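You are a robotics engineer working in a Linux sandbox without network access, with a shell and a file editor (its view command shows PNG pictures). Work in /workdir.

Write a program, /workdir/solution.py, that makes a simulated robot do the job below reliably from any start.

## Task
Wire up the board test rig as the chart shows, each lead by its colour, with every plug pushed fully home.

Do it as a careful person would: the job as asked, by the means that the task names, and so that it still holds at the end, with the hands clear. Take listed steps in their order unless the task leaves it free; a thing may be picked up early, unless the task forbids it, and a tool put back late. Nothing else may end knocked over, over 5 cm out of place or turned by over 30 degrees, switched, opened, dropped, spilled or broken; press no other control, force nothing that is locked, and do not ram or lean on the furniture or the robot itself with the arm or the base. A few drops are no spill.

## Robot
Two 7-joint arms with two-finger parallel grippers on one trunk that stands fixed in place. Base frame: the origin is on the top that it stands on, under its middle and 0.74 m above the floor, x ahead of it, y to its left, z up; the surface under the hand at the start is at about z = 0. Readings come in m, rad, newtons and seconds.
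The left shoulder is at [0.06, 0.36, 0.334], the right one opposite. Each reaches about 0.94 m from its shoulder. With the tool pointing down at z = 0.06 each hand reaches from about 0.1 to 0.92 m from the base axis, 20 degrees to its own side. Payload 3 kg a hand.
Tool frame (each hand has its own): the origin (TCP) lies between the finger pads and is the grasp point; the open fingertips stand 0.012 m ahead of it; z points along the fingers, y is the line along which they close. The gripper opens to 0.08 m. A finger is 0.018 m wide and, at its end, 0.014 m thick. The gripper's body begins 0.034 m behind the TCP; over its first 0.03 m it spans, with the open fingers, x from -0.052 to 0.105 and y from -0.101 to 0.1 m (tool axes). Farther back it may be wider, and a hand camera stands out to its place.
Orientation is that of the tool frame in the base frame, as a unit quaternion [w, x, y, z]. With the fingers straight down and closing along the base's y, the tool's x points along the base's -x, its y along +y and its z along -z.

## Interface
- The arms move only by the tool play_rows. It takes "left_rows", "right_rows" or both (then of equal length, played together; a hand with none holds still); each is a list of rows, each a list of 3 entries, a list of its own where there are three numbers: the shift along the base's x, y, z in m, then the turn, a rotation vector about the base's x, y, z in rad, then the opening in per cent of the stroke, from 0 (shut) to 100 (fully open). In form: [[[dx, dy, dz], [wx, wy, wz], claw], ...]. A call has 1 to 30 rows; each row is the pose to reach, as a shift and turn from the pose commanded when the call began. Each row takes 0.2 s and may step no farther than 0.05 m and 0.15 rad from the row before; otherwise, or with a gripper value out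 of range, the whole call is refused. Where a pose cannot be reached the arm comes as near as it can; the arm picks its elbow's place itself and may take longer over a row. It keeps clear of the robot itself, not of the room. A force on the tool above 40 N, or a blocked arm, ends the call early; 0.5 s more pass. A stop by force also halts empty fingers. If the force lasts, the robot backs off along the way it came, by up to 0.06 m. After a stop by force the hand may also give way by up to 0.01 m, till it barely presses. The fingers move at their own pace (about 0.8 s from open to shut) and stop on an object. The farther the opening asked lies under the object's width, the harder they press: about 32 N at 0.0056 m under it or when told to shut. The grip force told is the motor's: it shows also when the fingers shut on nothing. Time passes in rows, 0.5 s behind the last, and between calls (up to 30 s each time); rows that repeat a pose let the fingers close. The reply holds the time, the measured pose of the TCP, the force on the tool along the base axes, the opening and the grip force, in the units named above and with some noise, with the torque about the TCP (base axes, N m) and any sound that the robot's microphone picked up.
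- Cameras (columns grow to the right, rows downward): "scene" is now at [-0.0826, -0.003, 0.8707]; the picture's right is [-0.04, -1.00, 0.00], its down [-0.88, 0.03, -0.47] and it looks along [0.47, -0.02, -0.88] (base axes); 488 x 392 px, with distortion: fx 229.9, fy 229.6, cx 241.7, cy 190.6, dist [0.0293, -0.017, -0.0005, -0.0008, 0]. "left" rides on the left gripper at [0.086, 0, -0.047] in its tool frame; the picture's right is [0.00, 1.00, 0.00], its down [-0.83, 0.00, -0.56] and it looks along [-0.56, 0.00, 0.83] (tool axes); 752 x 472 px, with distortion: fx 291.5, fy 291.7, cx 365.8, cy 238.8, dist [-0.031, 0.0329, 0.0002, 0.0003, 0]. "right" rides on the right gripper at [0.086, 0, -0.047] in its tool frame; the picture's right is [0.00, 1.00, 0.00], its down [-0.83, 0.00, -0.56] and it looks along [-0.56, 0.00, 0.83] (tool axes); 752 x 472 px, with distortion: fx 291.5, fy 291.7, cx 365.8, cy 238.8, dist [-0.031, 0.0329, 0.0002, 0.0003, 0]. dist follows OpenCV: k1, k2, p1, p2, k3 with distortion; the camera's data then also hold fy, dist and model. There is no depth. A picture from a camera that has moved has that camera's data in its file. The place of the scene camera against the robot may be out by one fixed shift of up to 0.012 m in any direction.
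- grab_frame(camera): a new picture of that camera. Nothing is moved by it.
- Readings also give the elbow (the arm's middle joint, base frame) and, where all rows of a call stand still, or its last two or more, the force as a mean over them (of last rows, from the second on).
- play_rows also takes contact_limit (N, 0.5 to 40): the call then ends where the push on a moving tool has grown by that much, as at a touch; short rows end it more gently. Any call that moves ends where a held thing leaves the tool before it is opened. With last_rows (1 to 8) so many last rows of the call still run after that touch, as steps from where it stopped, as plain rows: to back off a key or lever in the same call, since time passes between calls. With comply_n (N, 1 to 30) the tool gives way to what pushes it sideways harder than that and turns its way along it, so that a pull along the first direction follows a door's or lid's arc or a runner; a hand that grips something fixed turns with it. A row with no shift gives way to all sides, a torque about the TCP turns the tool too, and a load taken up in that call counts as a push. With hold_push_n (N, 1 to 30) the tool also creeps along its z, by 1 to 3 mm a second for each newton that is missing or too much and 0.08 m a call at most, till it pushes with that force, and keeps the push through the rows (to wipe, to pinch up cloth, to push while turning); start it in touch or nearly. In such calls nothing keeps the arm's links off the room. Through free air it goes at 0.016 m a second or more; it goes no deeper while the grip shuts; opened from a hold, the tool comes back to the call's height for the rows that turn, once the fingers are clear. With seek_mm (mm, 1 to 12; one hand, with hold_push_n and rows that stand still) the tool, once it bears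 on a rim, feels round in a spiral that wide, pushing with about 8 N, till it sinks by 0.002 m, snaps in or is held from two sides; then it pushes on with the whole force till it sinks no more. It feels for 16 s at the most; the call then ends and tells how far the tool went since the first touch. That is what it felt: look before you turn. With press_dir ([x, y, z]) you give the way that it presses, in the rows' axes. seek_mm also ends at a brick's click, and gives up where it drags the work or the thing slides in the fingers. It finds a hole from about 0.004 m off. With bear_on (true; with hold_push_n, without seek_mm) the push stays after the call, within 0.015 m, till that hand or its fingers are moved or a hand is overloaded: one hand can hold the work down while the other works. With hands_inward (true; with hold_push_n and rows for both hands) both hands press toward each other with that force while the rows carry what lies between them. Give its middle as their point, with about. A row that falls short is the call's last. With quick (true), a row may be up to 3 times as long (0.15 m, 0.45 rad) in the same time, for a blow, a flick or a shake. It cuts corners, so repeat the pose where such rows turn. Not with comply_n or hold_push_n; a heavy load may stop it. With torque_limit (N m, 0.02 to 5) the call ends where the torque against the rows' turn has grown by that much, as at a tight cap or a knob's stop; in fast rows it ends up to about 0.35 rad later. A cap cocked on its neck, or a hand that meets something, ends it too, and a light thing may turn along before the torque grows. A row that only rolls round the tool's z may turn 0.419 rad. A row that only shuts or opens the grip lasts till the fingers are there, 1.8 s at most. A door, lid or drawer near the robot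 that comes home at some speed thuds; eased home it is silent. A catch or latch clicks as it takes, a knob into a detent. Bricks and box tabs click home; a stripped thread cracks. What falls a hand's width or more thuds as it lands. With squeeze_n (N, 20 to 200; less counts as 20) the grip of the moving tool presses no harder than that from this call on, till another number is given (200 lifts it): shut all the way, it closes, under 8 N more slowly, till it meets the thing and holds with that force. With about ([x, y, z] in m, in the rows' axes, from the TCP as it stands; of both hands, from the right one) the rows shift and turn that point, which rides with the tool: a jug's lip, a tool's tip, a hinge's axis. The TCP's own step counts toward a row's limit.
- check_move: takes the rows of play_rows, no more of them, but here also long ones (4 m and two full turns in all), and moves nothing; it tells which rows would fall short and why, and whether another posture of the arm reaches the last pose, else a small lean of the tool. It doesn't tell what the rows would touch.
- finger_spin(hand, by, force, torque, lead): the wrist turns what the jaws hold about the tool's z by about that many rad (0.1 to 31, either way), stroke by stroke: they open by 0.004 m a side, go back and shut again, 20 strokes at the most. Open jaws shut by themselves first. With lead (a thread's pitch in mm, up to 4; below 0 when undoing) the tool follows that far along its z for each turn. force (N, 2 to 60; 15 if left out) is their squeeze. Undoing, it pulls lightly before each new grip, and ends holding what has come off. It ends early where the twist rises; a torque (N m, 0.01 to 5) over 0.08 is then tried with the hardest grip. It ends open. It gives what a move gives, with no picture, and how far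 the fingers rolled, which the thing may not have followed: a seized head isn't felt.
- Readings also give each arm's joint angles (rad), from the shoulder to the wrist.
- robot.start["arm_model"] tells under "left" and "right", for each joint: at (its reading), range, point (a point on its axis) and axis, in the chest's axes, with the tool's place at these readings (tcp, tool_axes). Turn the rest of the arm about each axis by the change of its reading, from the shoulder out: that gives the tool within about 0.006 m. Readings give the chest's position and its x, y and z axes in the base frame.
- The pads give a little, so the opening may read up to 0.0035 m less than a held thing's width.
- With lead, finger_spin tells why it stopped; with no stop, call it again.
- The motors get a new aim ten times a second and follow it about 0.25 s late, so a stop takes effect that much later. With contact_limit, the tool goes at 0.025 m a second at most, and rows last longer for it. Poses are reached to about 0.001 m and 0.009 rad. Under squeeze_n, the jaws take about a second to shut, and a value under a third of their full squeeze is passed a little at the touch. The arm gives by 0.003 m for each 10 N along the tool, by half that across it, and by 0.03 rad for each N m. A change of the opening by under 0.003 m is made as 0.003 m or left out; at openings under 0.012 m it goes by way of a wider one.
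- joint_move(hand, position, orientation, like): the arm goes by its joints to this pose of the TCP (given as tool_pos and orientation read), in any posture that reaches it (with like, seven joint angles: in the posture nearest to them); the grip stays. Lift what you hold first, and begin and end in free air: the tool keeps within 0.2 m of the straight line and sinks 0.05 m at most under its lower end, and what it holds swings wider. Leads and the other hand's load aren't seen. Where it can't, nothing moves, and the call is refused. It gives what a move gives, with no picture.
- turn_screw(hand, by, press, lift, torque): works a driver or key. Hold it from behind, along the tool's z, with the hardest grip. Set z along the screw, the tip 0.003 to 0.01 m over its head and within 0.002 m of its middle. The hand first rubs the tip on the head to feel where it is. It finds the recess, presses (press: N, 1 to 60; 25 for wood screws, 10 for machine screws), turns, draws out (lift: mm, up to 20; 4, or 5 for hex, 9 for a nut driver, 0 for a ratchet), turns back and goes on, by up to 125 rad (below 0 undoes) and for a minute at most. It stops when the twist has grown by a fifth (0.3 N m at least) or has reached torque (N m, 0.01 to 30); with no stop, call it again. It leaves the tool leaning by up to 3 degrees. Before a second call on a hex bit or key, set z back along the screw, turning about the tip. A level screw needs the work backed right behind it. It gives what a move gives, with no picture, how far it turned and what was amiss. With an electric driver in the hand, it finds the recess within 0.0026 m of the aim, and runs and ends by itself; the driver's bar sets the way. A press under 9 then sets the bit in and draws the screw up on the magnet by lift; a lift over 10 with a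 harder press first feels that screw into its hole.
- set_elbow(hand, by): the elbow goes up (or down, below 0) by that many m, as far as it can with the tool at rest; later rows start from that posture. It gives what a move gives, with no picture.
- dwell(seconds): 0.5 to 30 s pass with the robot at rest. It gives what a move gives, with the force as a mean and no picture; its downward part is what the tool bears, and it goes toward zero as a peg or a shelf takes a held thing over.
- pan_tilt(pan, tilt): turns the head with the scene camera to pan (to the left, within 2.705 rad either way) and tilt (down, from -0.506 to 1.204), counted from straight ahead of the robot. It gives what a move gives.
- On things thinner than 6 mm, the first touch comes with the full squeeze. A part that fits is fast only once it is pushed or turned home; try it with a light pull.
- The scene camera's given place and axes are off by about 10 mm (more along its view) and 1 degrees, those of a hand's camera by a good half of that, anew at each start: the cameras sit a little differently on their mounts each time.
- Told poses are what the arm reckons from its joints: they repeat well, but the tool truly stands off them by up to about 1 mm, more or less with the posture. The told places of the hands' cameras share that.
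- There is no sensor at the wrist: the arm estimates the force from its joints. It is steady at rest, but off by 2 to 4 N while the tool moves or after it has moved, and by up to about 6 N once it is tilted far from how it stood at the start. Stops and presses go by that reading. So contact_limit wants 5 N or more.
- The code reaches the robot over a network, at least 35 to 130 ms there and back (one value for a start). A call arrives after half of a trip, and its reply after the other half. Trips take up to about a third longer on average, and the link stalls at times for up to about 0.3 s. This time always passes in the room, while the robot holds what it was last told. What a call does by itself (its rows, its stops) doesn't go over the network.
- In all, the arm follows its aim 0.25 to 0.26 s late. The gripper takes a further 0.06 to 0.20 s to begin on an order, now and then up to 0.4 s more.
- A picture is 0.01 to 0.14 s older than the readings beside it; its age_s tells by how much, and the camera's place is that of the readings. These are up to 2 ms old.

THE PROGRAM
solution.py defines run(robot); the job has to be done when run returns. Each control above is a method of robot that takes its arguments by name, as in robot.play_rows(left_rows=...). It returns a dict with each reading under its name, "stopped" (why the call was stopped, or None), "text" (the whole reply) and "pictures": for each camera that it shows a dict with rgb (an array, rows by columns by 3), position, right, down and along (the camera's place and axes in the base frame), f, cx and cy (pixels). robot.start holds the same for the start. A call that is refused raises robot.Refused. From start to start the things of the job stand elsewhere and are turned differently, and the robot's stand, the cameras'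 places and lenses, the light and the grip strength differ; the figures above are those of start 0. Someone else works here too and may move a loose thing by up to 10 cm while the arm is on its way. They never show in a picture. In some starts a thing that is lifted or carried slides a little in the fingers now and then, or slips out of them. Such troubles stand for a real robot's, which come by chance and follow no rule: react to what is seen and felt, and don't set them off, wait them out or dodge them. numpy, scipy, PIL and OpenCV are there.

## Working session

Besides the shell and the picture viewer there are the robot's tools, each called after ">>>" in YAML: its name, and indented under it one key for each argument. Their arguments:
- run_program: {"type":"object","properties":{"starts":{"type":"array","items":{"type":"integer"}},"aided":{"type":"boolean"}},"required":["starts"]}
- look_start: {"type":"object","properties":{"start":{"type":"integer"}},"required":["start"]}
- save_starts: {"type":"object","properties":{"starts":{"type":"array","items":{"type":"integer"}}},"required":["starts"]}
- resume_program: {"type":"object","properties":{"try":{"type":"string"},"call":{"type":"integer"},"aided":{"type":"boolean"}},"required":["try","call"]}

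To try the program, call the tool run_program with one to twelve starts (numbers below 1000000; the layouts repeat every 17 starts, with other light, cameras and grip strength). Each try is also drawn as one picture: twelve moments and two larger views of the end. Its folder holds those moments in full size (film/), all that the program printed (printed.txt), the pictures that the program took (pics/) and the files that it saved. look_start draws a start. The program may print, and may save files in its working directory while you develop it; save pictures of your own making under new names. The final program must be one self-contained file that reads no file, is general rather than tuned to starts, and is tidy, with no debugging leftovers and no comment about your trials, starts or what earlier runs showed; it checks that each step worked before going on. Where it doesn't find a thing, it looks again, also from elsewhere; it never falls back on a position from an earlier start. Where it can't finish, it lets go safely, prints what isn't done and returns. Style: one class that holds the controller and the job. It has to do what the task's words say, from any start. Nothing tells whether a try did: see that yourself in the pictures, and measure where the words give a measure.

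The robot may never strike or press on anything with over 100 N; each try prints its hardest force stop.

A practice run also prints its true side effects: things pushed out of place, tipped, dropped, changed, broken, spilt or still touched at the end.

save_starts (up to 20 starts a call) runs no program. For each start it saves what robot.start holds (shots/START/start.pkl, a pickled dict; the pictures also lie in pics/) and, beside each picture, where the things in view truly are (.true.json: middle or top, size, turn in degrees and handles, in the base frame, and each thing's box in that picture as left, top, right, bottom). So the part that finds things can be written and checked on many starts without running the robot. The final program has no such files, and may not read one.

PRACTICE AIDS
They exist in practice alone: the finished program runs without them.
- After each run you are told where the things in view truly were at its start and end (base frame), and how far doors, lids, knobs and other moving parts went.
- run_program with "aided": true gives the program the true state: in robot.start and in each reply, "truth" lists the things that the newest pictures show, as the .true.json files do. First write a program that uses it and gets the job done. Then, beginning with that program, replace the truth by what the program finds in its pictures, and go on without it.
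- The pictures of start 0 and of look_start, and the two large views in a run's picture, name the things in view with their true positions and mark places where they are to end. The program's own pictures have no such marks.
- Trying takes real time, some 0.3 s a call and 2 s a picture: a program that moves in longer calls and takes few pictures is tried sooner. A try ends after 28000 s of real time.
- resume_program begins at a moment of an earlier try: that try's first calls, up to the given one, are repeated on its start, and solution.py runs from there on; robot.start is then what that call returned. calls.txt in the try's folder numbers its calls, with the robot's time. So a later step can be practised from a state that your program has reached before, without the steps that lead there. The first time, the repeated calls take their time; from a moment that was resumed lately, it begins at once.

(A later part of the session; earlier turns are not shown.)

```bash
cd /workdir; wc -l src/*.py; cat src/a_head.py src/b_geom.py src/c_kin.py
```

```text
   75 src/a_head.py
   59 src/b_geom.py
  174 src/c_kin.py
   59 src/d_cam.py
  142 src/e_sock.py
  265 src/f_plug.py
  309 src/g_plan.py
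  676 src/h_job.py
 1759 total
"""Wires up the board test rig: each lead goes, by its colour, to the sockets that the chart shows.

Poses are (position, rotation matrix) pairs in the base frame. The rig's frame has its origin on
the bench under the RAIL socket, x into the instruments and y to the left. A plug's frame has its
origin where the pin leaves the body, and x along the pin.
"""
import contextlib
import functools
import itertools
from types import SimpleNamespace

import cv2
import numpy as np
from scipy.optimize import least_squares
from scipy.spatial import cKDTree
from scipy.spatial.transform import Rotation

# The rig: the sockets' places along its front, and each instrument's span and height.
SOCKETS = {
    "supply +": 0.329, "supply EARTH": 0.293, "supply -": 0.257,
    "current meter A": 0.201, "current meter mA": 0.165, "current meter COM": 0.129,
    "jig BAT+": 0.072, "jig BAT-": 0.036, "jig RAIL": 0.0, "jig GND": -0.036, "jig USB": -0.072,
    "voltage meter V": -0.131, "voltage meter COM": -0.167, "flash unit USB": -0.239,
}
SOCKET_HEIGHT = 0.040
INSTRUMENTS = [(0.234, 0.348, 0.110), (0.105, 0.219, 0.100), (-0.094, 0.093, 0.075),
               (-0.190, -0.110, 0.100), (-0.272, -0.205, 0.075)]

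# The plugs by the colour of the lead: their sizes, the widest gap of fingers that hold one fit for use,
# and the depth at which its pin has surely entered a socket.
BODY_LENGTH, BOOT_LENGTH, EDGE_RADIUS = 0.028, 0.010, 0.0025
BANANA = SimpleNamespace(half_width=0.006, half_height=0.006, pin=0.014, widest=0.0139, entered=0.005)
USB = SimpleNamespace(half_width=0.008, half_height=0.005, pin=0.009, widest=0.0163, entered=0.0025)
PLUGS = {"black": BANANA, "red": BANANA, "green": BANANA, "yellow": BANANA, "white": USB, "blue": BANANA}

# The colour scores at which a pixel begins to have a lead's colour, and has it wholly.
COLOUR_SCALES = {"black": (0.4, 0.8), "red": (0.3, 0.9), "green": (0.12, 0.42), "yellow": (0.35, 0.95),
                 "white": (0.05, 0.35), "blue": (0.18, 0.56)}
SHADE_SCALES = {"black": (0.2, 1.2), "white": (-0.3, 0.4)}

# The robot: the mast of the head, the left hand's waiting place, a hand's corners, where the arms stand,
# and the point between the pads that a hand's camera faces (tool frame).
MAST = np.zeros(3), np.array([-0.2, 0.0, 0.62])
PARK = np.array([0.60, 0.33, 0.78])
HAND_CORNERS = np.array([[0.1, 0.0, -0.06], [0.0, 0.1, -0.06], [0.0, -0.1, -0.06]])
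BASES = np.array([[0.06, 0.36], [0.06, -0.36]])
PAD_FRONT = np.array([0.009, 0.0, 0.001])
HANDS = ("left", "right")
STROKE = 0.08
FINGER_THICKNESS = 0.014
EMPTY_GAP, THICKEST_CABLE = 0.0005, 0.008
GIVE = 0.0003  # how far an arm yields to a force, in m for each N
LIGHT_GRIP, FULL_GRIP = 20, 200

# The job: how far behind its front a plug is held, and the fingers' heights over the bench when
# they carry a plug, when they pass over the rig, when no plugged lead can reach them any more and
# when a whole lead hangs from them.
GRIP_BACK = 0.021
CARRY_HEIGHT = 0.095
CLEAR_HEIGHT = 0.135
FREE_HEIGHT = 0.25
HANG_HEIGHT = 0.505
OUT_LIMIT = 0.004  # a plug that seems to stand farther out of its socket is not home

# Loose leads: the places along the rig where one may be laid, the distance between its plugs there, and
# the hand's way to land it (back from and aside of the far plug's spot, down, turned and leaning).
SLOTS = np.arange(-0.36, 0.431, 0.01)
LEAD_WIDTH = 0.05
LANDING = ((0.02, 0.02, 0.0, 2.7, 0.1), (0.02, 0.02, 0.06, 2.7, 0.2), (0.07, 0.025, 0.15, 2.7, 0.35),
           (0.11, 0.035, 0.25, 2.5, 0.4), (0.09, 0.07, 0.32, 1.3, 0.35))

CHART = {"black": ["supply -", "jig BAT-"], "red": ["supply +", "current meter A"],
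         "green": ["jig GND", "voltage meter COM"], "yellow": ["current meter COM", "jig BAT+"],
         "white": ["jig USB", "flash unit USB"], "blue": ["jig RAIL", "voltage meter V"]}


# ---------------------------------------------------------------- geometry

def turn(vector):
    return Rotation.from_rotvec(vector).as_matrix()


def turn_between(start, end):
    return Rotation.from_matrix(end @ start.T).as_rotvec()


def heading(yaw, pitch=0.0):
    """A frame whose x axis points along yaw and rises by pitch."""
    return turn([0, 0, yaw]) @ turn([0, -pitch, 0])


def yaw_of(rotation):
    return np.arctan2(rotation[1, 0], rotation[0, 0])


def fingers_down(yaw=0.0, tilt=0.0):
    """The tool's rotation with the camera behind the fingers, which lean forward by tilt."""
    return heading(yaw, tilt) @ np.diag([-1.0, 1.0, -1.0])


def place(pose, points):
    return pose[0] + np.asarray(points, float) @ pose[1].T


def within(pose, points):
    return (np.asarray(points, float) - pose[0]) @ pose[1]


def compose(outer, inner):
    return place(outer, inner[0]), outer[1] @ inner[1]


def invert(pose):
    return -pose[0] @ pose[1], pose[1].T


def shifted(pose, shift):
    return pose[0] + shift, pose[1]


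def segment_distance(points, start, end):
    line = end - start
    share = np.clip((points - start) @ line / (line @ line + 1e-12), 0, 1)
    return np.linalg.norm(points - start - share[..., None] * line, axis=-1)


def box_points(xs, ys, zs, step):
    axes = [np.linspace(low, high, int((high - low) / step) + 2) for low, high in (xs, ys, zs)]
    return np.array(list(itertools.product(*axes)))


def socket_point(rig, name):
    return place(rig, [0, SOCKETS[name], SOCKET_HEIGHT])


# ---------------------------------------------------------------- the arms

def arm_model(told, chest):
    """An arm's joints; the last one's range is cut short, so that each turn of the hand is reached one way only."""
    axes, ranges = np.array(told["axis"]), np.array(told["range"])
    ranges[6] = np.clip(ranges[6], -3.0, 3.0)
    return SimpleNamespace(
        at=np.array(told["at"]), range=ranges, point=np.array(told["point"]) + chest,
        axis=axes / np.linalg.norm(axes, axis=1, keepdims=True),
        tool=(np.array(told["tcp"]) + chest, np.array(told["tool_axes"]).T))


def turns(axis, angles):
    return turn(np.outer(angles, axis))


def forward(arm, angles):
    """For each row of joint angles: the tool's position and rotation, and the joints' points and axes."""
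    rotation, shift = np.tile(np.eye(3), (len(angles), 1, 1)), np.zeros((len(angles), 3))
    points, axes = [], []
    for point, axis, angle in zip(arm.point, arm.axis, (angles - arm.at).T):
        points.append(rotation @ point + shift)
        axes.append(rotation @ axis)
        rotation = rotation @ turns(axis, angle)
        shift = points[-1] - rotation @ point
    return rotation @ arm.tool[0] + shift, rotation @ arm.tool[1], np.stack(points, 1), np.stack(axes, 1)


def angle_about(axis, start, end):
    start, end = (v - np.outer(v @ axis, axis) for v in (np.atleast_2d(start), np.atleast_2d(end)))
    return np.arctan2(np.cross(start, end) @ axis, np.sum(start * end, 1))


def two_turns(a, b, start, end, branch):
    """The angles about a and about b that carry start to end, b turning first; NaN where there are none."""
    cosine, normal = a @ b, np.cross(a, b)
    along_a = (cosine * (start @ b) - end @ a) / (cosine ** 2 - 1)
    along_b = (cosine * (end @ a) - start @ b) / (cosine ** 2 - 1)
    rest = np.sum(start * start, -1) - along_a ** 2 - along_b ** 2 - 2 * along_a * along_b * cosine
    rest = branch * np.sqrt(np.where(rest >= 0, rest, np.nan) / (normal @ normal))
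    between = np.outer(along_a, a) + np.outer(along_b, b) + np.outer(rest, normal)
    return angle_about(a, between, end), angle_about(b, start, between)


def postures(arm, pose, count):
    """Joint angles that reach a pose: every solution for count settings of the last joint."""
    axis, point = arm.axis, arm.point
    whole = compose(pose, invert(arm.tool))
    last = np.linspace(*arm.range[6], count) - arm.at[6]
    wrist_turn = whole[1] @ turns(axis[6], -last)
    shoulder = np.einsum("nji,j->ni", wrist_turn, point[0] - place(whole, point[6])) + point[6] - point[4]
    forearm, upper_arm = point[4] - point[3], point[0] - point[3]
    cosine = ((forearm @ forearm + upper_arm @ upper_arm - np.sum(shoulder ** 2, 1))
              / (2 * np.linalg.norm(forearm) * np.linalg.norm(upper_arm)))
    straight = angle_about(axis[3], forearm, upper_arm)[0]
    elbow = straight - np.arccos(np.clip(cosine, -1, 1)) * np.sign(straight)
    elbow_turn = turns(axis[3], elbow)
    bent = np.einsum("nji,j->ni", elbow_turn, upper_arm) - forearm
    solutions = []
    for wrist_branch, shoulder_branch in itertools.product((1, -1), repeat=2):
        fifth, sixth = two_turns(axis[4], axis[5], shoulder, bent, wrist_branch)
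        real = np.isfinite(fifth) & (np.abs(cosine) < 1)
        fifth, sixth = np.nan_to_num([fifth, sixth])
        upper = wrist_turn @ (elbow_turn @ turns(axis[4], fifth) @ turns(axis[5], sixth)).swapaxes(1, 2)
        first, second = np.nan_to_num(two_turns(axis[0], axis[1], axis[2], upper @ axis[2], shoulder_branch))
        roll = (turns(axis[0], first) @ turns(axis[1], second)).swapaxes(1, 2) @ upper
        third = angle_about(axis[2], axis[3], roll @ axis[3])
        solutions.append(np.c_[first, second, third, elbow, fifth, sixth, last][real] + arm.at)
    middle = arm.range.mean(1)
    angles = (np.vstack(solutions) - middle + np.pi) % (2 * np.pi) - np.pi + middle
    return angles[(margins(arm, angles) > 0).all(1)]


def margins(arm, angles):
    """How far the joints are from their limits. A forearm that is turned over meets the upper arm sooner."""
    room = np.minimum(angles - arm.range[:, 0], arm.range[:, 1] - angles)
    room[:, 3] -= np.interp(np.abs(angles[:, 4]), (2.1, 2.4, 2.65), (0.0, 0.135, 0.19))
    return room


def inward(arm):
    """1 or -1: the direction along y in which the other arm stands."""
    return -np.sign(arm.point[0, 1])


def strain(arm, angles):
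    """How awkward postures are: near joint limits, a singularity, the mast or the other arm, or elbow out or low."""
    def over(amount):
        return np.maximum(amount, 0) ** 2

    tool, rotation, points, axes = forward(arm, angles)
    corners = tool[:, None] + HAND_CORNERS @ rotation.swapaxes(1, 2)
    margin = margins(arm, angles)
    jacobian = np.concatenate([np.cross(axes, tool[:, None] - points), 0.3 * axes], 2)
    shoulder, elbow, wrist = arm.point[0], points[:, 3], points[:, 5]
    outward = -inward(arm) * elbow[:, 1]
    other = np.array([shoulder, shoulder + [0.03, 0, 0.33], PARK * [1, -inward(arm), 1] + [-0.15, 0, 0.1]]) * [1, -1, 1]
    return ((20 * over(0.4 - margin) + 200 * over(0.15 - margin) + 2000 * over(0.05 - margin)).sum(1)
            + 300 * over(0.1 - np.linalg.svd(jacobian, compute_uv=False)[:, -1])
            + 3000 * over(outward - 0.35) + 100 * over(0.45 - elbow[:, 2]) + 2000 * over(0.03 - outward)
            + 3000 * over(0.19 - segment_distance(elbow, *MAST))
            + sum(3000 * over(0.22 - segment_distance(wrist, *link)) for link in zip(other, other[1:]))
            + sum(5000 * over(0.18 - segment_distance(corners, base * [1, 1, 0], base)).sum(1)
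                  for base in (shoulder, other[0]))
            + 5000 * over(0.11 - segment_distance(corners, *MAST)).sum(1)
            + 600 * over(inward(arm) * tool[:, 1] - 0.17)
            + 1000 * over(0.3 - outward) * (tool[:, 2] > PARK[2] - 0.01)
            + 3 * over(np.abs(angles[:, 0] - 1.6) - 0.4) + 100 * over(-angles[:, 1]) + 0.5 * np.maximum(-angles[:, 4], 0))


def least_strain(arm, pose):
    angles = postures(arm, pose, 60)
    return strain(arm, angles).min() if len(angles) else np.inf


def poses_between(start, goal):
    shift, swing = goal[0] - start[0], turn_between(start[1], goal[1])
    count = int(max(2, np.linalg.norm(shift) / 0.04, np.linalg.norm(swing) / 0.15)) + 1
    return [(start[0] + shift * k / count, turn(swing * k / count) @ start[1]) for k in range(count + 1)]


def ways_out(arm, angles, position):
    """Easy poses in the open with their joint angles, first those that a cramped arm reaches best."""
    options = []
    for x, z in itertools.product((0.42, 0.5), (0.3, 0.4)):
        pose = np.array([x, 0.7 * position[1], z]), fingers_down()
        for like in postures(arm, pose, 20):
            way = angles + np.linspace(0.2, 1, 6)[:, None] * (like - angles)
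            costs, lowest = strain(arm, way), forward(arm, way)[0][:, 2].min()
            options.append((costs.mean() + costs[-1] + 200 * max(position[2] - lowest, 0), pose, like))
    return [option[1:] for option in sorted(options, key=lambda option: option[0])]


def plan_path(arm, angles, corners, onward, tolerance, gentle):
    """Poses with joint angles that lead along straight lines through corners in easy postures, or None.

    The last posture is one from which the arm can go on smoothly through the poses onward.
    On a gentle path the poses are close together and the posture changes little.
    """
    poses, ends = corners[:1], []
    for start, goal in itertools.pairwise([*corners, *onward]):
        poses += poses_between(start, goal)[1:]
        ends.append(len(poses) - 1)
    last = ends[len(corners) - 2]
    choices, links, totals = [angles[None]], [], np.zeros(1)
    for k in range(1, len(poses)):
        options = postures(arm, poses[k], 240)
        if len(options):
            change = np.sum((options[:, None] - choices[-1]) ** 2, 2)
            sums = totals + (0.5 * change + 0.3 * change ** 2) * (20 if gentle or k > last else 1)
            totals = sums.min(1) + strain(arm, options) * (2 if k >= last and k in ends else 0.3)
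            choices.append(options)
            links.append(sums.argmin(1))
        elif k <= last:
            return None
    index, path = totals.argmin(), [angles] * len(choices)
    for k in range(len(choices) - 1, 0, -1):
        path[k], index = choices[k][index], links[k - 1][index]

    def keeps_to_line(i, j):
        shares = np.linspace(0, 1, 9)[:, None]
        positions, rotations, _, _ = forward(arm, path[i] + shares * (path[j] - path[i]))
        wanted = turn(shares * turn_between(poses[i][1], poses[j][1])) @ poses[i][1]
        astray = Rotation.from_matrix(rotations @ wanted.swapaxes(1, 2)).magnitude().max()
        return max(segment_distance(positions, poses[i][0], poses[j][0]).max(), astray / 10) < tolerance

    stops = [0]
    for end in ends[:len(corners) - 1]:
        while stops[-1] < end:
            i = stops[-1]
            farthest = min(end, i + 2) if gentle else end
            stops.append(next((j for j in range(farthest, i + 1, -1) if keeps_to_line(i, j)), i + 1))
    return [(poses[k], path[k]) for k in stops[1:]]
```

```bash
cd /workdir; cat src/g_plan.py
```

```text
# ---------------------------------------------------------------- choosing grasps

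HAND_POINTS = np.vstack([
    box_points((-0.022, 0.022), (-0.101, 0.101), (-0.034, -0.034), 0.011),
    box_points((-0.028, 0.028), (-0.103, 0.103), (-0.075, -0.055), 0.03),
    box_points((-0.052, -0.029), (-0.018, 0.018), (-0.045, -0.045), 0.004),
    box_points((-0.052, -0.052), (-0.018, 0.018), (-0.082, -0.045), 0.012),
    box_points((0.094, 0.094), (-0.022, 0.022), (-0.049, -0.049), 0.011),
    box_points((0.109, 0.109), (-0.022, 0.022), (-0.068, -0.068), 0.011)])


def clearance(tool, opening, rig, plugged):
    """How far the hand stays from the instruments and the plugs in them, at a pose and straight above it."""
    outer = opening / 2 + FINGER_THICKNESS
    fingers = box_points((-0.009, 0.009), (-outer, outer), (-0.034, 0.012), 0.015)
    x, y, z = within(rig, place(tool, np.vstack([HAND_POINTS, fingers]))).T[..., None]
    blocks = [(0.0, right - 0.008, left + 0.008, top) for right, left, top in INSTRUMENTS]
    blocks += [(0.042, SOCKETS[name] - 0.008, SOCKETS[name] + 0.008, SOCKET_HEIGHT + 0.006) for name in plugged]
    depth, right, left, top = np.array(blocks).T
    gaps = np.maximum([-depth - x, np.maximum(right - y, y - left), z - top], 0)
    return np.linalg.norm(gaps, axis=0).min()


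def grasp_pose(plug, grasp):
    """The tool's pose for a grasp on a lying plug or its cable."""
    point = place(plug, grasp.point)
    point[2] = grasp.height + 0.012 * np.cos(grasp.tilt) + 0.009 * np.sin(grasp.tilt)
    return point, fingers_down(yaw_of(plug[1]) + grasp.yaw, grasp.tilt)


def under_fingers(points, tool, opening, margin=0.0):
    """The area of a bench map's points that lies under or between the open fingers."""
    frame = tool[0], heading(yaw_of(-tool[1]))
    return area_within(points, frame, (-0.011 - 2 * margin, 0.014 + margin), opening / 2 + FINGER_THICKNESS + margin)


def make_grasp(plug, point, yaw, skew, tilt, width):
    """A grasp at a point and yaw in the plug's frame. On the body, the fingertips stay above lying cables."""
    on_body = point[0] > -BODY_LENGTH and np.linalg.norm(point) < BODY_LENGTH
    grasp = SimpleNamespace(point=point, yaw=yaw + skew, tilt=tilt, on_body=on_body, height=0.0012 if on_body else 0.0003,
                            behind=0.007, ahead=plug.pose[1][:, 0], onward=[],
                            opening=(width + 0.018 * abs(np.sin(skew))) / np.cos(skew) + 0.009)
    tool = grasp_pose(plug.pose, grasp)
    grasp.bodies = under_fingers(plug.bodies, tool, grasp.opening)
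    grasp.lying = under_fingers(plug.lying, tool, grasp.opening, 0.001)
    grasp.hanging = under_fingers(plug.hanging, tool, grasp.opening, 0.003)
    if on_body and grasp.lying > 12:
        grasp.height = 0.0042
    grasp.tool = grasp_pose(plug.pose, grasp)
    return grasp


def can_take(arm, rig, plugged, grasp):
    """Whether the wrist can turn that far, which is farther inward than outward, and the hand has room."""
    return (-1.6 < inward(arm) * yaw_of(-grasp.tool[1]) < 2.9
            and clearance(grasp.tool, grasp.opening, rig, plugged) > 0.0045)


def misses_near(tool, missed):
    return sum(np.linalg.norm(tool[0][:2] - point[:2]) < 0.008 for point in missed)


def hold_on(tool, plug, grasp):
    """The pose in the tool of a plug that lay flat and that the fingers have centred and squared."""
    rotation = heading(yaw_of(-tool[1]))
    front = np.r_[tool[0][:2], plug.shape.half_height] - rotation @ grasp.point
    return compose(invert(tool), (front, rotation))


def plugging_grasp(arm, rig, plugged, missed, plug, name):
    """The cost of the best grasp with which this arm can take a plug and push it into a socket, and that grasp."""
    options, point, socket = [], np.array([-GRIP_BACK, 0, 0]), (socket_point(rig, name), rig[1])
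    for share, tilt in itertools.product(np.arange(0, 0.81, 0.2), np.arange(0.25, 0.56, 0.025)):
        skew = -np.clip(yaw_of(plug.pose[1]), -share, share)
        grasp = make_grasp(plug, point, 0.0, skew, tilt, 2 * plug.shape.half_width)
        home = compose(socket, invert(hold_on(grasp.tool, plug, grasp)))
        home = shifted(home, [0, 0, 0.0012 - grasp.height])
        grasp.onward = [shifted(grasp.tool, [0, 0, 0.08]), shifted(home, [0, 0, 0.045]), home]
        if (grasp.bodies < 10 and misses_near(grasp.tool, missed) < 2 and can_take(arm, rig, plugged, grasp)
                and clearance(home, 2 * plug.shape.half_width + 0.009, rig, []) > 0.002):
            cost = 3 * tilt + 3 * skew ** 2 + share / 10 + (grasp.lying > 12) + min(grasp.hanging / 50, 4)
            options.append((cost, grasp, home))
    options = sorted(options, key=lambda option: option[0])[:25]
    costs = [cost + max(least_strain(arm, pose) for pose in (grasp.tool, shifted(grasp.tool, [0, 0, 0.11]), home))
             for cost, grasp, home in options]
    return (min(costs), options[np.argmin(costs)][1]) if options and min(costs) < 10 else (np.inf, None)


def socket_grasp(rig, plug, socket):
    """The most upright grasp on a plug in a socket that leaves the hand room to push it home."""
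    grasp = SimpleNamespace(point=np.array([-GRIP_BACK, 0, 0]), yaw=0.0, on_body=True, behind=0.007,
                            height=SOCKET_HEIGHT - plug.shape.half_height + 0.0012,
                            opening=2 * plug.shape.half_width + 0.009)
    for grasp.tilt in np.arange(0.25, 0.56, 0.025):
        if clearance(grasp_pose(socket, grasp), grasp.opening, rig, []) > 0.002:
            break
    grasp.tool = grasp_pose((plug.pose[0], socket[1]), grasp)
    return grasp


def fetching_grasp(arm, rig, plugged, missed, plug):
    """The cost of the best grasp anywhere on a plug or its cable, to bring it to a better place, and that grasp."""
    options = []
    for index, frame in enumerate(plug.cable[:20]):
        point, rotation = compose(invert(plug.pose), frame)
        width = 2 * plug.shape.half_width if index < 2 else 0.007
        for skew, tilt in itertools.product(np.arange(-0.9, 0.91, 0.3), (0.0, 0.2, 0.4)):
            grasp = make_grasp(plug, point, yaw_of(rotation), skew, tilt, width)
            grasp.behind, grasp.ahead = 0.01 * index, frame[1][:, 0]
            if can_take(arm, rig, plugged, grasp):
                options.append((grasp.bodies / 4 + grasp.lying / (150 if grasp.on_body else 25) + grasp.hanging / 50
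                                + 4 * np.sin(skew) ** 2 + tilt + 3 * misses_near(grasp.tool, missed)
                                + (0 if grasp.on_body else 0.5 + 0.2 * index), grasp))
    options = sorted(options, key=lambda option: option[0])[:50]
    costs = [cost + max(least_strain(arm, shifted(grasp.tool, [0, 0, up])) for up in (0, 0.11)) for cost, grasp in options]
    return (min(costs), options[np.argmin(costs)][1]) if options and min(costs) < 60 else (np.inf, None)


def sweep_start(rig, plugged, plug, tool):
    """How far aside the shut fingers come down, clear of the hanging cables, to push them out of the way."""
    options = [(np.inf, np.zeros(3))]
    for distance, angle in itertools.product(np.arange(0, 0.046, 0.0075), np.arange(16) * np.pi / 8):
        shift = distance * rig[1] @ heading(angle)[:, 0]
        start = shifted(tool, shift + [0, 0, 0.01])
        if clearance(start, 0.0, rig, plugged) > 0.004:
            taut = max(distance * np.cos(angle), 0)
            options.append((under_fingers(plug.hanging, start, 0.0, 0.003) / 25 + 25 * distance + 80 * taut, shift))
    return min(options, key=lambda option: option[0])[1]


# ---------------------------------------------------------------- choosing places

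def rig_y(rig, plug):
    return within(rig, plug.middle)[1]


def cramping(points):
    """By how much plugs at these points lie too near to an arm's base for the hand to take them leaning forward."""
    offsets = (points[..., None, :2] - BASES) * [1, 1.3]
    return np.maximum(0.315 - np.linalg.norm(offsets, axis=-1).min(-1), 0)


def clear_spots(rig, bench, colour, wanted, other_end, asides=(0.0,)):
    """Places for a plug to lie in front of the rig, with their costs, the best first.

    A good place is near the rig's y = wanted, on that side of the lead's other end, which is at
    y = other_end, and clear of the other leads at each of some distances aside.
    """
    others = [lead for name, lead in bench.leads.items() if name != colour]
    unseen = bench.grid[~bench.seen][::9]
    points = within(rig, np.vstack([lead.raised for lead in others] + [unseen]))[:, :2]
    weights = np.concatenate([np.full(len(lead.raised), 1.5 + 2 * lead.hangs) + lead.wide for lead in others]
                             + [np.full(len(unseen), 2.0)])
    options = []
    for depth, y in itertools.product(np.arange(0.08, 0.161, 0.01), wanted + np.arange(-0.14, 0.141, 0.007)):
        if SLOTS[0] - 0.04 < y < SLOTS[-1] + 0.04:
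            covered = sum(weights @ np.exp(-np.sum(((points - [-depth, y + aside]) / [0.03, 0.028]) ** 2, axis=1))
                          for aside in asides) / 200
            width = (y - other_end) * np.sign(wanted - other_end)
            cost = (covered + 8 * abs(y - wanted) + 150 * (y - wanted) ** 2 + 8 * abs(depth - 0.09) + (width < 0)
                    + 80 * max(0.045 - abs(width), 0) + 30 * max(abs(width) - 0.22, 0))
            spot = place(rig, [-depth, y, 0])
            options.append((cost + 150 * cramping(spot), spot))
    return sorted(options, key=lambda option: option[0])


def laying_pose(arm, spots, grasp):
    """The cost of the best of some spots for a held plug, and the tool's pose that lays it there, facing the rig."""
    options = []
    for cost, spot in spots[:120:2]:
        pose = spot + [-grasp.behind, 0, min(grasp.tool[0][2], 0.017)], fingers_down(0, grasp.tilt)
        options.append((cost + least_strain(arm, pose) / 3, pose))
    return min(options, key=lambda option: option[0])


def lifting_path(arm, plug, grasp):
    """The cost of the best way to lift a whole lead by a plug, and its tool poses.

    The hand goes up over the lead's bend, so that a lead that is hooked into it is not dragged toward the rig.
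    """
    bend, side, options = plug.cable[:20][-1][0], inward(arm), []
    for x, aside in itertools.product((0.24, 0.28, 0.32, 0.36), (-0.1, -0.05, 0.0, 0.05, 0.1, 0.15)):
        path = [(np.array([x, bend[1] + aside * side, z]), fingers_down(side * yaw))
                for z, yaw in ((0.17, 0.8), (HANG_HEIGHT - grasp.behind, 2.1))]
        options.append((15 * np.linalg.norm((path[0][0] - bend)[:2]) + max(least_strain(arm, pose) for pose in path) / 3,
                        path))
    return min(options, key=lambda option: option[0])


def landing_path(arm, rig, spots, grasp):
    """The cost of the best spot for the far plug of a hanging lead, that spot, and the tool's poses to land it.

    The held plug is led round in a U. It always points the way it goes, so that the lead gets no twist.
    """
    side, top, options = inward(arm), HANG_HEIGHT - grasp.behind, []
    for cost, spot in spots[:90:3]:
        path = [(place((spot, rig[1]), [-back, side * aside, max(top - drop, 0.13)]),
                 rig[1] @ heading(0, -lean) @ fingers_down(side * yaw, grasp.tilt))
                for back, aside, drop, yaw, lean in LANDING]
        options.append((cost + max(least_strain(arm, pose) for pose in path) / 3, spot, path))
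    return min(options, key=lambda option: option[0])


def pair_up(rig, plugs, names):
    """Pairs of a plug and a socket's name, with costs: the lead's other plug is neither covered nor dragged along."""
    pairs = []
    for plug, name in itertools.product(plugs, names):
        cost = 2 * abs(SOCKETS[name] - rig_y(rig, plug))
        for other in plugs:
            if other is not plug:
                point = within(rig, other.middle)[:2]
                leg = np.array([[-0.07, SOCKETS[name]], [point[0] - 0.17, rig_y(rig, plug)]])
                gap = min(segment_distance(point, *leg), segment_distance(point, leg[0] * [0, 1], leg[0]))
                cost += 2.5 * np.exp(-(gap / 0.028) ** 2) + 12 * max(abs(SOCKETS[name] - point[1]) - 0.14, 0)
        pairs.append((cost, plug, name))
    return pairs


# ---------------------------------------------------------------- choosing the order

def lead_places(rig, plugs):
    """Points of a loose lead in the rig's frame, its plugs first: as it lies, and as it would lie in each slot."""
    stops, ends = (0, 5, 10, 15), (plugs * 2)[:2]
    lying = [within(rig, plug.cable[:stop + 1][-1][0])[:2] for stop in stops for plug in ends]
    laid = [[-0.09 - 0.01 * stop, side * LEAD_WIDTH / 2] for stop in stops for side in (-1, 1)]
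    return np.concatenate([[lying], laid + np.outer(SLOTS, [0, 1])[:, None]])


def covering(ends, places):
    """How badly a lead that hangs in a V between two points along the rig covers a loose lead in each place."""
    depth, aside = -places[..., 0], np.abs(places[..., 1] - np.mean(ends))
    outside = aside - np.interp(depth, (0.07, 0.2), (np.ptp(ends) / 2, 0.02))
    under = (np.exp(-(np.hypot(np.maximum(outside, 0), np.maximum(depth - 0.2, 0)) / 0.03) ** 2)
             * np.interp(-outside, (0.03, 0.07), (1.0, 0.5)))
    return 1.5 * under[:, :2].sum(1) + 0.3 * under[:, 2:].max(1)


def overlap(first, second):
    """How much two loose leads are in each other's way, for each pair of their places."""
    offsets = (first[:, None, :, None] - second[:, None]) / [0.06, 0.028]
    near = np.exp(-np.sum(offsets ** 2, -1))
    return 4 * np.maximum(near[:, :, :2].max((2, 3)), near[..., :2].max((2, 3))) + 1.0 * near.max((2, 3))


def next_action(rig, wiring, loose, linked, movable):
    """The lead to go on with, the slot to move it to (None: it is plugged in), and whether it is lifted for that.

    A plugged lead hangs over the bench in front of its sockets, where plugs are then hard to take. So all
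    orders are played through, in which the leads that would be covered may first be moved to a free slot.
    """
    ends = {colour: np.array([SOCKETS[name] for name in names]) for colour, names in wiring.items()}
    places = {colour: lead_places(rig, plugs) for colour, plugs in loose.items()}
    ys = {colour: places[colour][:, :2, 1].mean(1) for colour in loose}
    goals = {colour: np.clip(ys[colour], ends[colour].min(), ends[colour].max()) for colour in loose}
    far = {colour: np.interp(np.abs(ys[colour] - goals[colour]), (0.05, 0.19, 0.5), (0, 0.3, 6)) for colour in loose}
    covered = {(top, lead): covering(ends[top], places[lead]) for top in wiring for lead in loose}
    crowded = {pair: overlap(places[pair[0]], places[pair[1]]) for pair in itertools.permutations(loose, 2)}
    slots = place(rig, [[-0.08, y, 0] for y in (0, *SLOTS)])

    def hindered(top, lead, at):
        """A lead is covered by the one that is plugged in, or lies on that one's way to its sockets."""
        return covered[top, lead] + ((ys[lead] - ys[top][at[top]]) * (ys[lead] - goals[top][at[top]]) < 0)

    def partners(lead, at):
        return [other for other in wiring if {lead, other} in linked and not at[lead] and not at.get(other)]

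    def dragging(lead, others, at):
        """A lead on its way to its sockets drags a loose one that is hooked into it, and pulls on a plugged one."""
        way = abs(ys[lead][0] - ends[lead].mean())
        return sum(0.2 + 5 * way if other in others else 2.5 for other in partners(lead, at))

    def picking(lead, others, at):
        costs = [sum(plug.crowding.get(other, 0) for other in others if not at[other]) for plug in loose[lead]]
        return (min(costs) + 0.5 * max(costs)) * (not at[lead])

    def moving(lead, others, at):
        """The costs of moving a lead to each slot, and for which it has to be lifted rather than shifted."""
        lifted = np.abs(ys[lead] - ys[lead][0]) > (0 if partners(lead, at) else 0.2)
        for other in others:
            lifted |= (ys[other][at[other]] - ys[lead][0]) * (ys[other][at[other]] - ys[lead]) < 0
        barred = (np.abs(slots[:, 1]) > np.where(lifted, 0.26, 0.49)) | lifted & (PLUGS[lead] is USB) | (lead not in movable)
        upset = sum(2.5 if PLUGS[other] is USB else 0.7 for other in partners(lead, at) if other in others)
        return (1 + (0.3 + upset) * lifted + 100 * barred + 100 * cramping(slots)
                + sum(crowded[lead, other][:, at[other]] for other in others)
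                + sum(covered[top, lead] for top in wiring if top != lead and top not in others)), lifted

    def outcome(order):
        at, total, actions = dict.fromkeys(order, 0), 0.0, []
        for turn_number, colour in enumerate(order):
            later = order[turn_number + 1:]
            for rank, lead in [*enumerate(later, 1), (0, colour)]:
                hooked = colour in partners(lead, at) if rank else partners(lead, at)
                if at[lead] or not (hooked or rank and hindered(colour, lead, at)[0] > 0.3):
                    continue
                others = [other for other in (colour, *later) if other != lead]
                costs, lifted = moving(lead, others, at)
                costs[0] = 2.5 * len(partners(lead, at))
                slot = np.argmin(costs + far[lead] + sum(hindered(top, lead, at) for top in others[:rank]))
                if slot:
                    total += costs[slot] + picking(lead, others, at) + 0.01 * len(later)
                    at[lead] = slot
                    actions.append((lead, SLOTS[slot - 1], bool(lifted[slot])))
            total += (far[colour][at[colour]] + dragging(colour, later, at) + picking(colour, later, at)
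                      + sum(hindered(colour, lead, at)[at[lead]] for lead in later))
            actions.append((colour, None, False))
        return total, actions

    return min(map(outcome, itertools.permutations(loose)), key=lambda result: result[0])[1][0]
```

```bash
cd /workdir; sed -n 1,345p src/h_job.py
```

```text
# ---------------------------------------------------------------- the controller and the job

class RigWirer:
    """One hand works at a time while the other waits aside. A step that fails raises RuntimeError."""

    def __init__(self, robot):
        self.robot = robot
        self.state = robot.start
        self.hand = None
        self.arms, self.nominal, self.opening, self.mount_error, self.rigs = {}, {}, {}, {}, {}
        for hand in HANDS:
            self.arms[hand] = arm_model(robot.start["arm_model"][hand], np.array(robot.start["chest position"]))
            self.nominal[hand] = compose(invert(self.pose(hand)), told_pose(robot.start["pictures"][hand]))
            self.opening[hand] = robot.start[hand + "_finger_gap"]
            self.mount_error[hand] = np.zeros(6)
        self.wiring = {}
        self.plugged = {}
        self.loose = {colour: [] for colour in PLUGS}
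        self.linked = set()
        self.moves = dict.fromkeys(PLUGS, 0)
        self.missed = []
        self.held = None
        self.squeeze = FULL_GRIP
        self.heard = {"snap": 0, "pop": 0}

    # ------------------------------------------------------------ readings and motion

    @property
    def arm(self):
        return self.arms[self.hand]

    @property
    def rig(self):
        return self.rigs[self.hand]

    @property
    def gap(self):
        return self.state[self.hand + "_finger_gap"]

    @property
    def force(self):
        return np.array(self.state.get(self.hand + "_mean force", self.state[self.hand + "_force"]))

    @property
    def angles(self):
        return np.array(self.state[self.hand + "_joint angles"])

    def pose(self, hand=None):
        hand = hand or self.hand
        rotation = Rotation.from_quat(np.roll(self.state[hand + "_orientation"], -1))
        return np.array(self.state[hand + "_tool_pos"]), rotation.as_matrix()

    def call(self, control, **arguments):
        """Calls one of the robot's controls, and listens for plugs that snap in or pop out."""
        reply = control(**arguments)
        for sound in self.heard:
            self.heard[sound] += str(reply.get("heard")).count(sound)
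        return reply

    def picture(self, camera):
        return self.call(self.robot.grab_frame, camera=camera)["pictures"][camera]

    def look(self):
        return make_view(self.picture(self.hand), self.nominal[self.hand], self.mount_error[self.hand])

    def play(self, shift=(0, 0, 0), swing=(0, 0, 0), step=0.02, hold=0, **limits):
        """Shifts and turns the tool evenly. With limits, tells whether one of them stopped the motion."""
        count = int(np.clip(np.ceil(max(np.linalg.norm(shift) / step, np.linalg.norm(swing) / 0.1)), 1, 30 - hold))
        claw = float(np.clip(100 * self.opening[self.hand] / STROKE, 0, 100))
        rows = [[[float(v) * k / count for v in shift], [float(v) * k / count for v in swing], claw]
                for k in [*range(1, count + 1), *[count] * hold]]
        self.state = self.call(self.robot.play_rows, **{self.hand + "_rows": rows}, squeeze_n=self.squeeze, **limits)
        if self.state["stopped"] and not limits:
            raise RuntimeError(self.state["stopped"])
        return bool(self.state["stopped"])

    def move(self, goal, **options):
        """A short straight move. With limits, tells whether one of them stopped it."""
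        position, rotation = self.pose()
        stopped = self.play(goal[0] - position, turn_between(rotation, goal[1]), **options)
        if not stopped and np.linalg.norm(self.pose()[0] - goal[0]) > 0.008:
            raise RuntimeError("the arm fell short of its goal")
        return stopped

    def set_fingers(self, opening, squeeze=FULL_GRIP):
        self.opening[self.hand], self.squeeze = opening, squeeze
        self.play(hold=2)

    def travel(self, *goals, tolerance=0.015, onward=()):
        """A long move near the straight lines through some poses, in postures that keep the elbow in and up."""
        for cramped in [False] if self.held else [abs(self.angles[4]) > 2.7, True]:
            if cramped:
                any(self.joint_move(*way) for way in ways_out(self.arm, self.angles, self.pose()[0])[:30:5])
            path = plan_path(self.arm, self.angles, [self.pose(), *goals], onward, tolerance, bool(self.held))
            if path and all((self.carry if self.held else self.joint_move)(*stop) for stop in path):
                return
        raise RuntimeError("the way is out of the arm's reach")

    def drive(self, control, **arguments):
        self.state = self.call(control, hand=self.hand, **arguments)
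        if self.state["stopped"]:
            raise RuntimeError(self.state["stopped"])

    def joint_move(self, goal, like):
        """Takes the arm to a pose in a given posture, and tells whether the robot found a way."""
        with contextlib.suppress(self.robot.Refused):
            self.drive(self.robot.joint_move, position=goal[0].tolist(), like=like.tolist(),
                       orientation=np.roll(Rotation.from_matrix(goal[1]).as_quat(), 1).tolist())
            return True
        return False

    def carry(self, goal, like):
        """A slow move that ends as soon as the held lead pulls. An arm that strays from its posture is set right."""
        position, rotation = self.pose()
        if self.play(goal[0] - position, turn_between(rotation, goal[1]), step=0.01, contact_limit=10):
            raise RuntimeError("the lead is caught or has left the fingers")
        arrived = np.linalg.norm(self.pose()[0] - goal[0]) < 0.008
        extra = strain(self.arm, self.angles[None])[0] - strain(self.arm, like[None])[0]
        delicate = goal[0][2] > 0.15 or max(like[4], self.angles[4]) > 1.5
        if not arrived or extra > 6 or delicate and np.abs(self.angles - like).max() > 0.3:
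            if self.joint_move(goal, like):
                return True
            if extra > 15 and self.angles[1] < 0:
                self.drive(self.robot.set_elbow, by=0.1)
        return arrived

    def rise(self, height=CLEAR_HEIGHT):
        """Takes the hand straight up, and frees the open fingers of a cable that holds them back."""
        for opening, reach, limit in ((0.07, 1, 10), (0.006, 1, 10), (0.07, 1, 10), (0.07, 2, 10), (0.006, 2, 10),
                                      (0.07, 2, 22), (0.006, 1, 22)):
            up = height - self.pose()[0][2]
            if up < 0.01 or not self.play([0, 0, up], step=0.006, contact_limit=limit) or self.held:
                return
            self.shed_cable(opening, reach)
        raise RuntimeError("a cable holds the hand back")

    def shed_cable(self, opening, reach):
        """A cable sticks to a finger or hangs round both: they open wide and give way to its pull, or they shut."""
        position, rotation = self.pose()
        side = rotation[:, 1] * np.sign(self.force @ rotation[:, 1])
        self.play([0, 0, np.clip(0.075 - position[2], -0.02 * reach, 0)])
        if opening > 0.01:
            self.opening[self.hand] = opening
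            self.play(0.04 * reach * side * [1, 1, 0], step=0.008, hold=3, contact_limit=10)
        else:
            self.set_fingers(0.0, LIGHT_GRIP)
            self.set_fingers(self.gap + opening)

    def park(self):
        self.rise()
        self.travel((PARK * [1, -inward(self.arm), 1], fingers_down(0, 0.7)), tolerance=0.05)

    def use(self, hand):
        if hand != self.hand:
            self.park()
            self.hand = hand
            self.travel((np.array([0.42, -0.2 * inward(self.arms[hand]), 0.35]), fingers_down()), tolerance=0.05)

    # ------------------------------------------------------------ finding the rig

    def find_rig(self):
        """Parks the hands, spots the rig with the head and measures it with each hand's camera."""
        for self.hand in HANDS:
            self.opening[self.hand], (x, _, z) = 0.0, self.pose()[0]
            self.play([min(0.46 - x, 0), 0, max(0.52 - z, 0)], hold=2)
            self.park()
        pan, tilt = self.state["head pan, tilt"]
        for turn_by, lift_by in ((0, 0), (0, 0.15), (0.3, 0.1), (-0.3, 0.1)):
            if turn_by or lift_by:
                self.state = self.call(self.robot.pan_tilt, pan=pan + turn_by, tilt=tilt - lift_by)
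            guess = spot_rig(make_view(self.picture("scene")))
            if guess:
                break
        else:
            raise RuntimeError("the rig was not found")
        for hand in HANDS:
            self.use(hand)
            guess = self.measure_rig(guess)
            for aside in (0.0, -0.2 * inward(self.arms[hand])):
                self.look_down(place(guess, [-0.19, aside, 0]), 0.24)
                self.linked |= {pair for pair in crossings(self.loose) if self.far_apart(pair)}

    def measure_rig(self, guess):
        """Pictures of the sockets from several sides give the rig's pose and how the camera sits."""
        side = 1 if self.hand == "left" else -1
        for extra in (0.0, 0.03, -0.03):
            pictures, rig = [], None
            for back, aside, height, yaw, tilt in ((0.10, 0.10, 0.15, 0.0, 0.5), (0.09, 0.02, 0.10, 0.3, 0.4),
                                                   (0.09, 0.14, 0.10, -0.3, 0.4), (0.07, 0.06, 0.07, 0.0, 0.2)):
                self.travel((place(rig or guess, [-back, side * aside + extra, height]),
                             fingers_down(side * yaw, tilt)), tolerance=0.025)
                pictures.append(self.picture(self.hand))
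                rig = rig or match_sockets(make_view(pictures[-1]), guess)
                if rig is None:
                    break
            self.rise()
            result = rig and adjust(pictures, self.nominal[self.hand], rig)
            if result:
                self.rigs[self.hand], self.mount_error[self.hand] = result
                return self.rig
        raise RuntimeError("the sockets were not found")

    # ------------------------------------------------------------ finding the plugs

    def free_sockets(self, colour):
        return [name for name in self.wiring[colour] if name not in self.plugged]

    def far_apart(self, colours):
        """Whether leads go to such different parts of the rig that they must not be hooked into each other."""
        return np.ptp([np.mean([SOCKETS[name] for name in self.wiring[colour]]) for colour in colours]) > 0.15

    def look_down(self, point, height=0.15, nearest=-0.09):
        """Maps the bench from above a point and notes the loose plugs that show."""
        if point[1] * inward(self.arm) > 0.2 and len(self.rigs) == 2:
            self.use("left" if point[1] > 0 else "right")
        x, y, _ = within(self.rig, point)
        self.rise()
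        self.travel((place(self.rig, [min(x, nearest) + 0.065, y, height]), self.rig[1] @ fingers_down(0, -0.35)))
        bench = bench_map(self.look(), self.rig, self.plugged)
        bench.leads, bench.plugs = map_leads(bench, self.rig, self.plugged), {}
        for colour in self.wiring:
            count = len(self.free_sockets(colour))
            found = bench.plugs[colour] = find_plugs(bench, self.rig, colour)[:count] if count else []
            for plug in found:
                survey_plug(plug, bench.leads)
            unseen = [old for old in self.loose[colour] if (height > 0.2 or not on_map(bench, old.middle))
                      and all(np.linalg.norm(old.middle - plug.middle) > 0.03 for plug in found)]
            self.loose[colour] = (found + unseen)[:count]
        return bench

    def survey(self):
        for y in sorted((-0.19, 0.19), key=lambda y: abs(y - self.pose()[0][1])):
            self.look_down(np.array([self.rig[0][0] - 0.19, y, 0]), 0.24)

    def locate(self, colour, rank=lambda plug: 0):
        """A bench map from above a lead's loose plugs, or above the first in rank if they lie apart.

        The bench is searched if they are not where they were last seen.
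        """
        search = [(-0.17, y, 0.24) for y in (0.25, -0.25)] + [(-0.1, y, 0.15) for y in np.arange(-0.3, 0.41, 0.14)]
        search += [(-0.26, y, 0.24) for y in (0.35, 0.12, -0.12, -0.35)]
        asides = itertools.cycle((0.0, 0.0, 0.045, -0.045, 0.09, -0.09))
        for looks in range(24):
            if self.loose[colour]:
                self.loose[colour].sort(key=rank)
                points = [plug.middle for plug in self.loose[colour]]
                point = np.mean(points, 0) if np.ptp(points, axis=0).max() < 0.09 else points[0]
                del self.loose[colour][0]
                bench = self.look_down(point + [0, next(asides), 0])
                if any(np.linalg.norm(plug.middle - point) < 0.06 or looks > 2 for plug in bench.plugs[colour]):
                    return bench
            elif search:
                x, y, height = search.pop(0)
                self.look_down(place(self.rig, [x, y, 0]), height)
        raise LookupError("no loose plug was found")

    # ------------------------------------------------------------ handling a plug

    def check_hold(self, shape):
        if not 2 * shape.half_width - 0.0028 < self.gap < shape.widest:
            raise RuntimeError("the plug is not between the fingers")

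    def take(self, step):
        """Shuts the fingers on a plug, or lightly on its cable. A plug for a socket is taken higher and flattened."""
        plug, grasp = step.plug, step.grasp
        self.missed.append(grasp.tool[0])
        height = max(grasp.height, plug.shape.half_height - 0.0018) if step.name else grasp.height
        tool = shifted(self.approach(plug, grasp, step.bench), [0, 0, height - grasp.height])
        self.move(tool, step=0.002, hold=2, contact_limit=7)
        short = self.pose()[0] - tool[0]
        if np.linalg.norm(short) > 0.0055 or height + short[2] > plug.shape.half_height + 0.0005:
            raise RuntimeError("something lies under the hand")
        self.set_fingers(0.0, FULL_GRIP if grasp.on_body and not step.name else LIGHT_GRIP)
        if step.name and self.gap > THICKEST_CABLE:
            self.flatten(height + short[2] + 0.002)
        if grasp.on_body:
            self.check_hold(plug.shape)
        elif not EMPTY_GAP < self.gap < THICKEST_CABLE:
            raise RuntimeError("the cable is not between the fingers")
        self.missed.pop()

    def approach(self, plug, grasp, bench):
        """Brings the open fingers right over a grasp; gives its pose after a second look from close by.

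        Among hanging cables the fingers come down shut and push them aside, so that none gets between them.
        """
        tool, sweeping = grasp.tool, grasp.hanging > 4
        self.travel((np.r_[tool[0][:2], CLEAR_HEIGHT], tool[1]), onward=[tool, *grasp.onward])
        self.opening[self.hand] = 0.0 if sweeping else grasp.opening
        self.move(shifted(tool, [0, 0, 0.046]), hold=1)
        if grasp.on_body:
            pose, fits = fit_plug(self.look(), grey_near(bench, plug.middle), plug.colour, plug.pose,
                                  [0.002, 0.003, 0.001, 0.05, 0.03, 0.06], 10.0)
            if fits.sum() > 20 and fits.mean() > 0.4:
                tool = grasp_pose(pose, grasp)
            elif grasp.hanging + grasp.lying == 0 and misses_near(tool, self.missed) < 2:
                raise RuntimeError("the plug is no longer where it was seen")
        above = shifted(tool, [0, 0, 0.0145 - grasp.height])
        if sweeping:
            start = shifted(above, sweep_start(self.rig, self.plugged, plug, tool))
            self.move(shifted(start, [0, 0, 0.032]), hold=1)
            self.move(start, step=0.005, contact_limit=8)
            self.move(above, step=0.005, contact_limit=8)
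            self.set_fingers(grasp.opening)
        else:
            self.move(shifted(above, [0, 0, 0.006]))
        return tool

    def flatten(self, press):
        """Presses a lightly held plug onto the bench, since its cable may have tipped it, and then grips it hard."""
        top = self.pose()[0][2]
        self.play([0, 0, -press], step=0.002, hold=2)
        self.set_fingers(0.0)
        self.play([0, 0, press - top + self.pose()[0][2]], hold=1)

    def draw_back(self, grasp):
        """Brings the held plug far enough from the rig to pass up by its knobs and the plugs that are in."""
        x, y, _ = within(self.rig, self.pose()[0])
        crowded = any(abs(SOCKETS[name] - y) < 0.05 + grasp.behind for name in self.plugged)
        room = x + min((0.08 if crowded else 0.055) + grasp.behind, 0.14)
        if room > 0.002:
            self.play(-room * self.rig[1][:, 0] + [0, 0, 0.002], step=0.005, contact_limit=25)

    def lift(self, plug, grasp):
        """Draws a plug out from under the cables that cross it and lifts it."""
        x, y, _ = within(plug.pose, plug.hanging).T
        crossing = x[(np.abs(y) < 0.008) & (x > -0.02 - 2 * grasp.behind) & (x < plug.shape.pin + 0.003)]
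        if len(crossing) > 10:
            self.play(-min(plug.shape.pin + 0.006 - np.median(crossing), 0.045) * grasp.ahead + [0, 0, 0.003],
                      step=0.005, contact_limit=8)
        self.draw_back(grasp)
        self.rise(CARRY_HEIGHT)

    def lay_out(self, step):
        """Lifts a whole lead till it hangs free of all others, and lands its far plug on a clear spot."""
        colour = step.plug.colour
        self.travel(*step.lifting, onward=step.landing[:1], tolerance=0.025)
        self.linked = {pair for pair in self.linked if colour not in pair}
        self.travel(*step.landing, onward=[(step.far_spot + [0.02, 0, CARRY_HEIGHT], fingers_down(0, step.grasp.tilt))])
        self.loose[colour], step.spots = [laid_plug(step.far_spot)], step.near_spots

    def lay_down(self, step):
        """Lays the held plug on a clear place, trailing it so that it lies straight."""
        plug, grasp = step.plug, step.grasp
```

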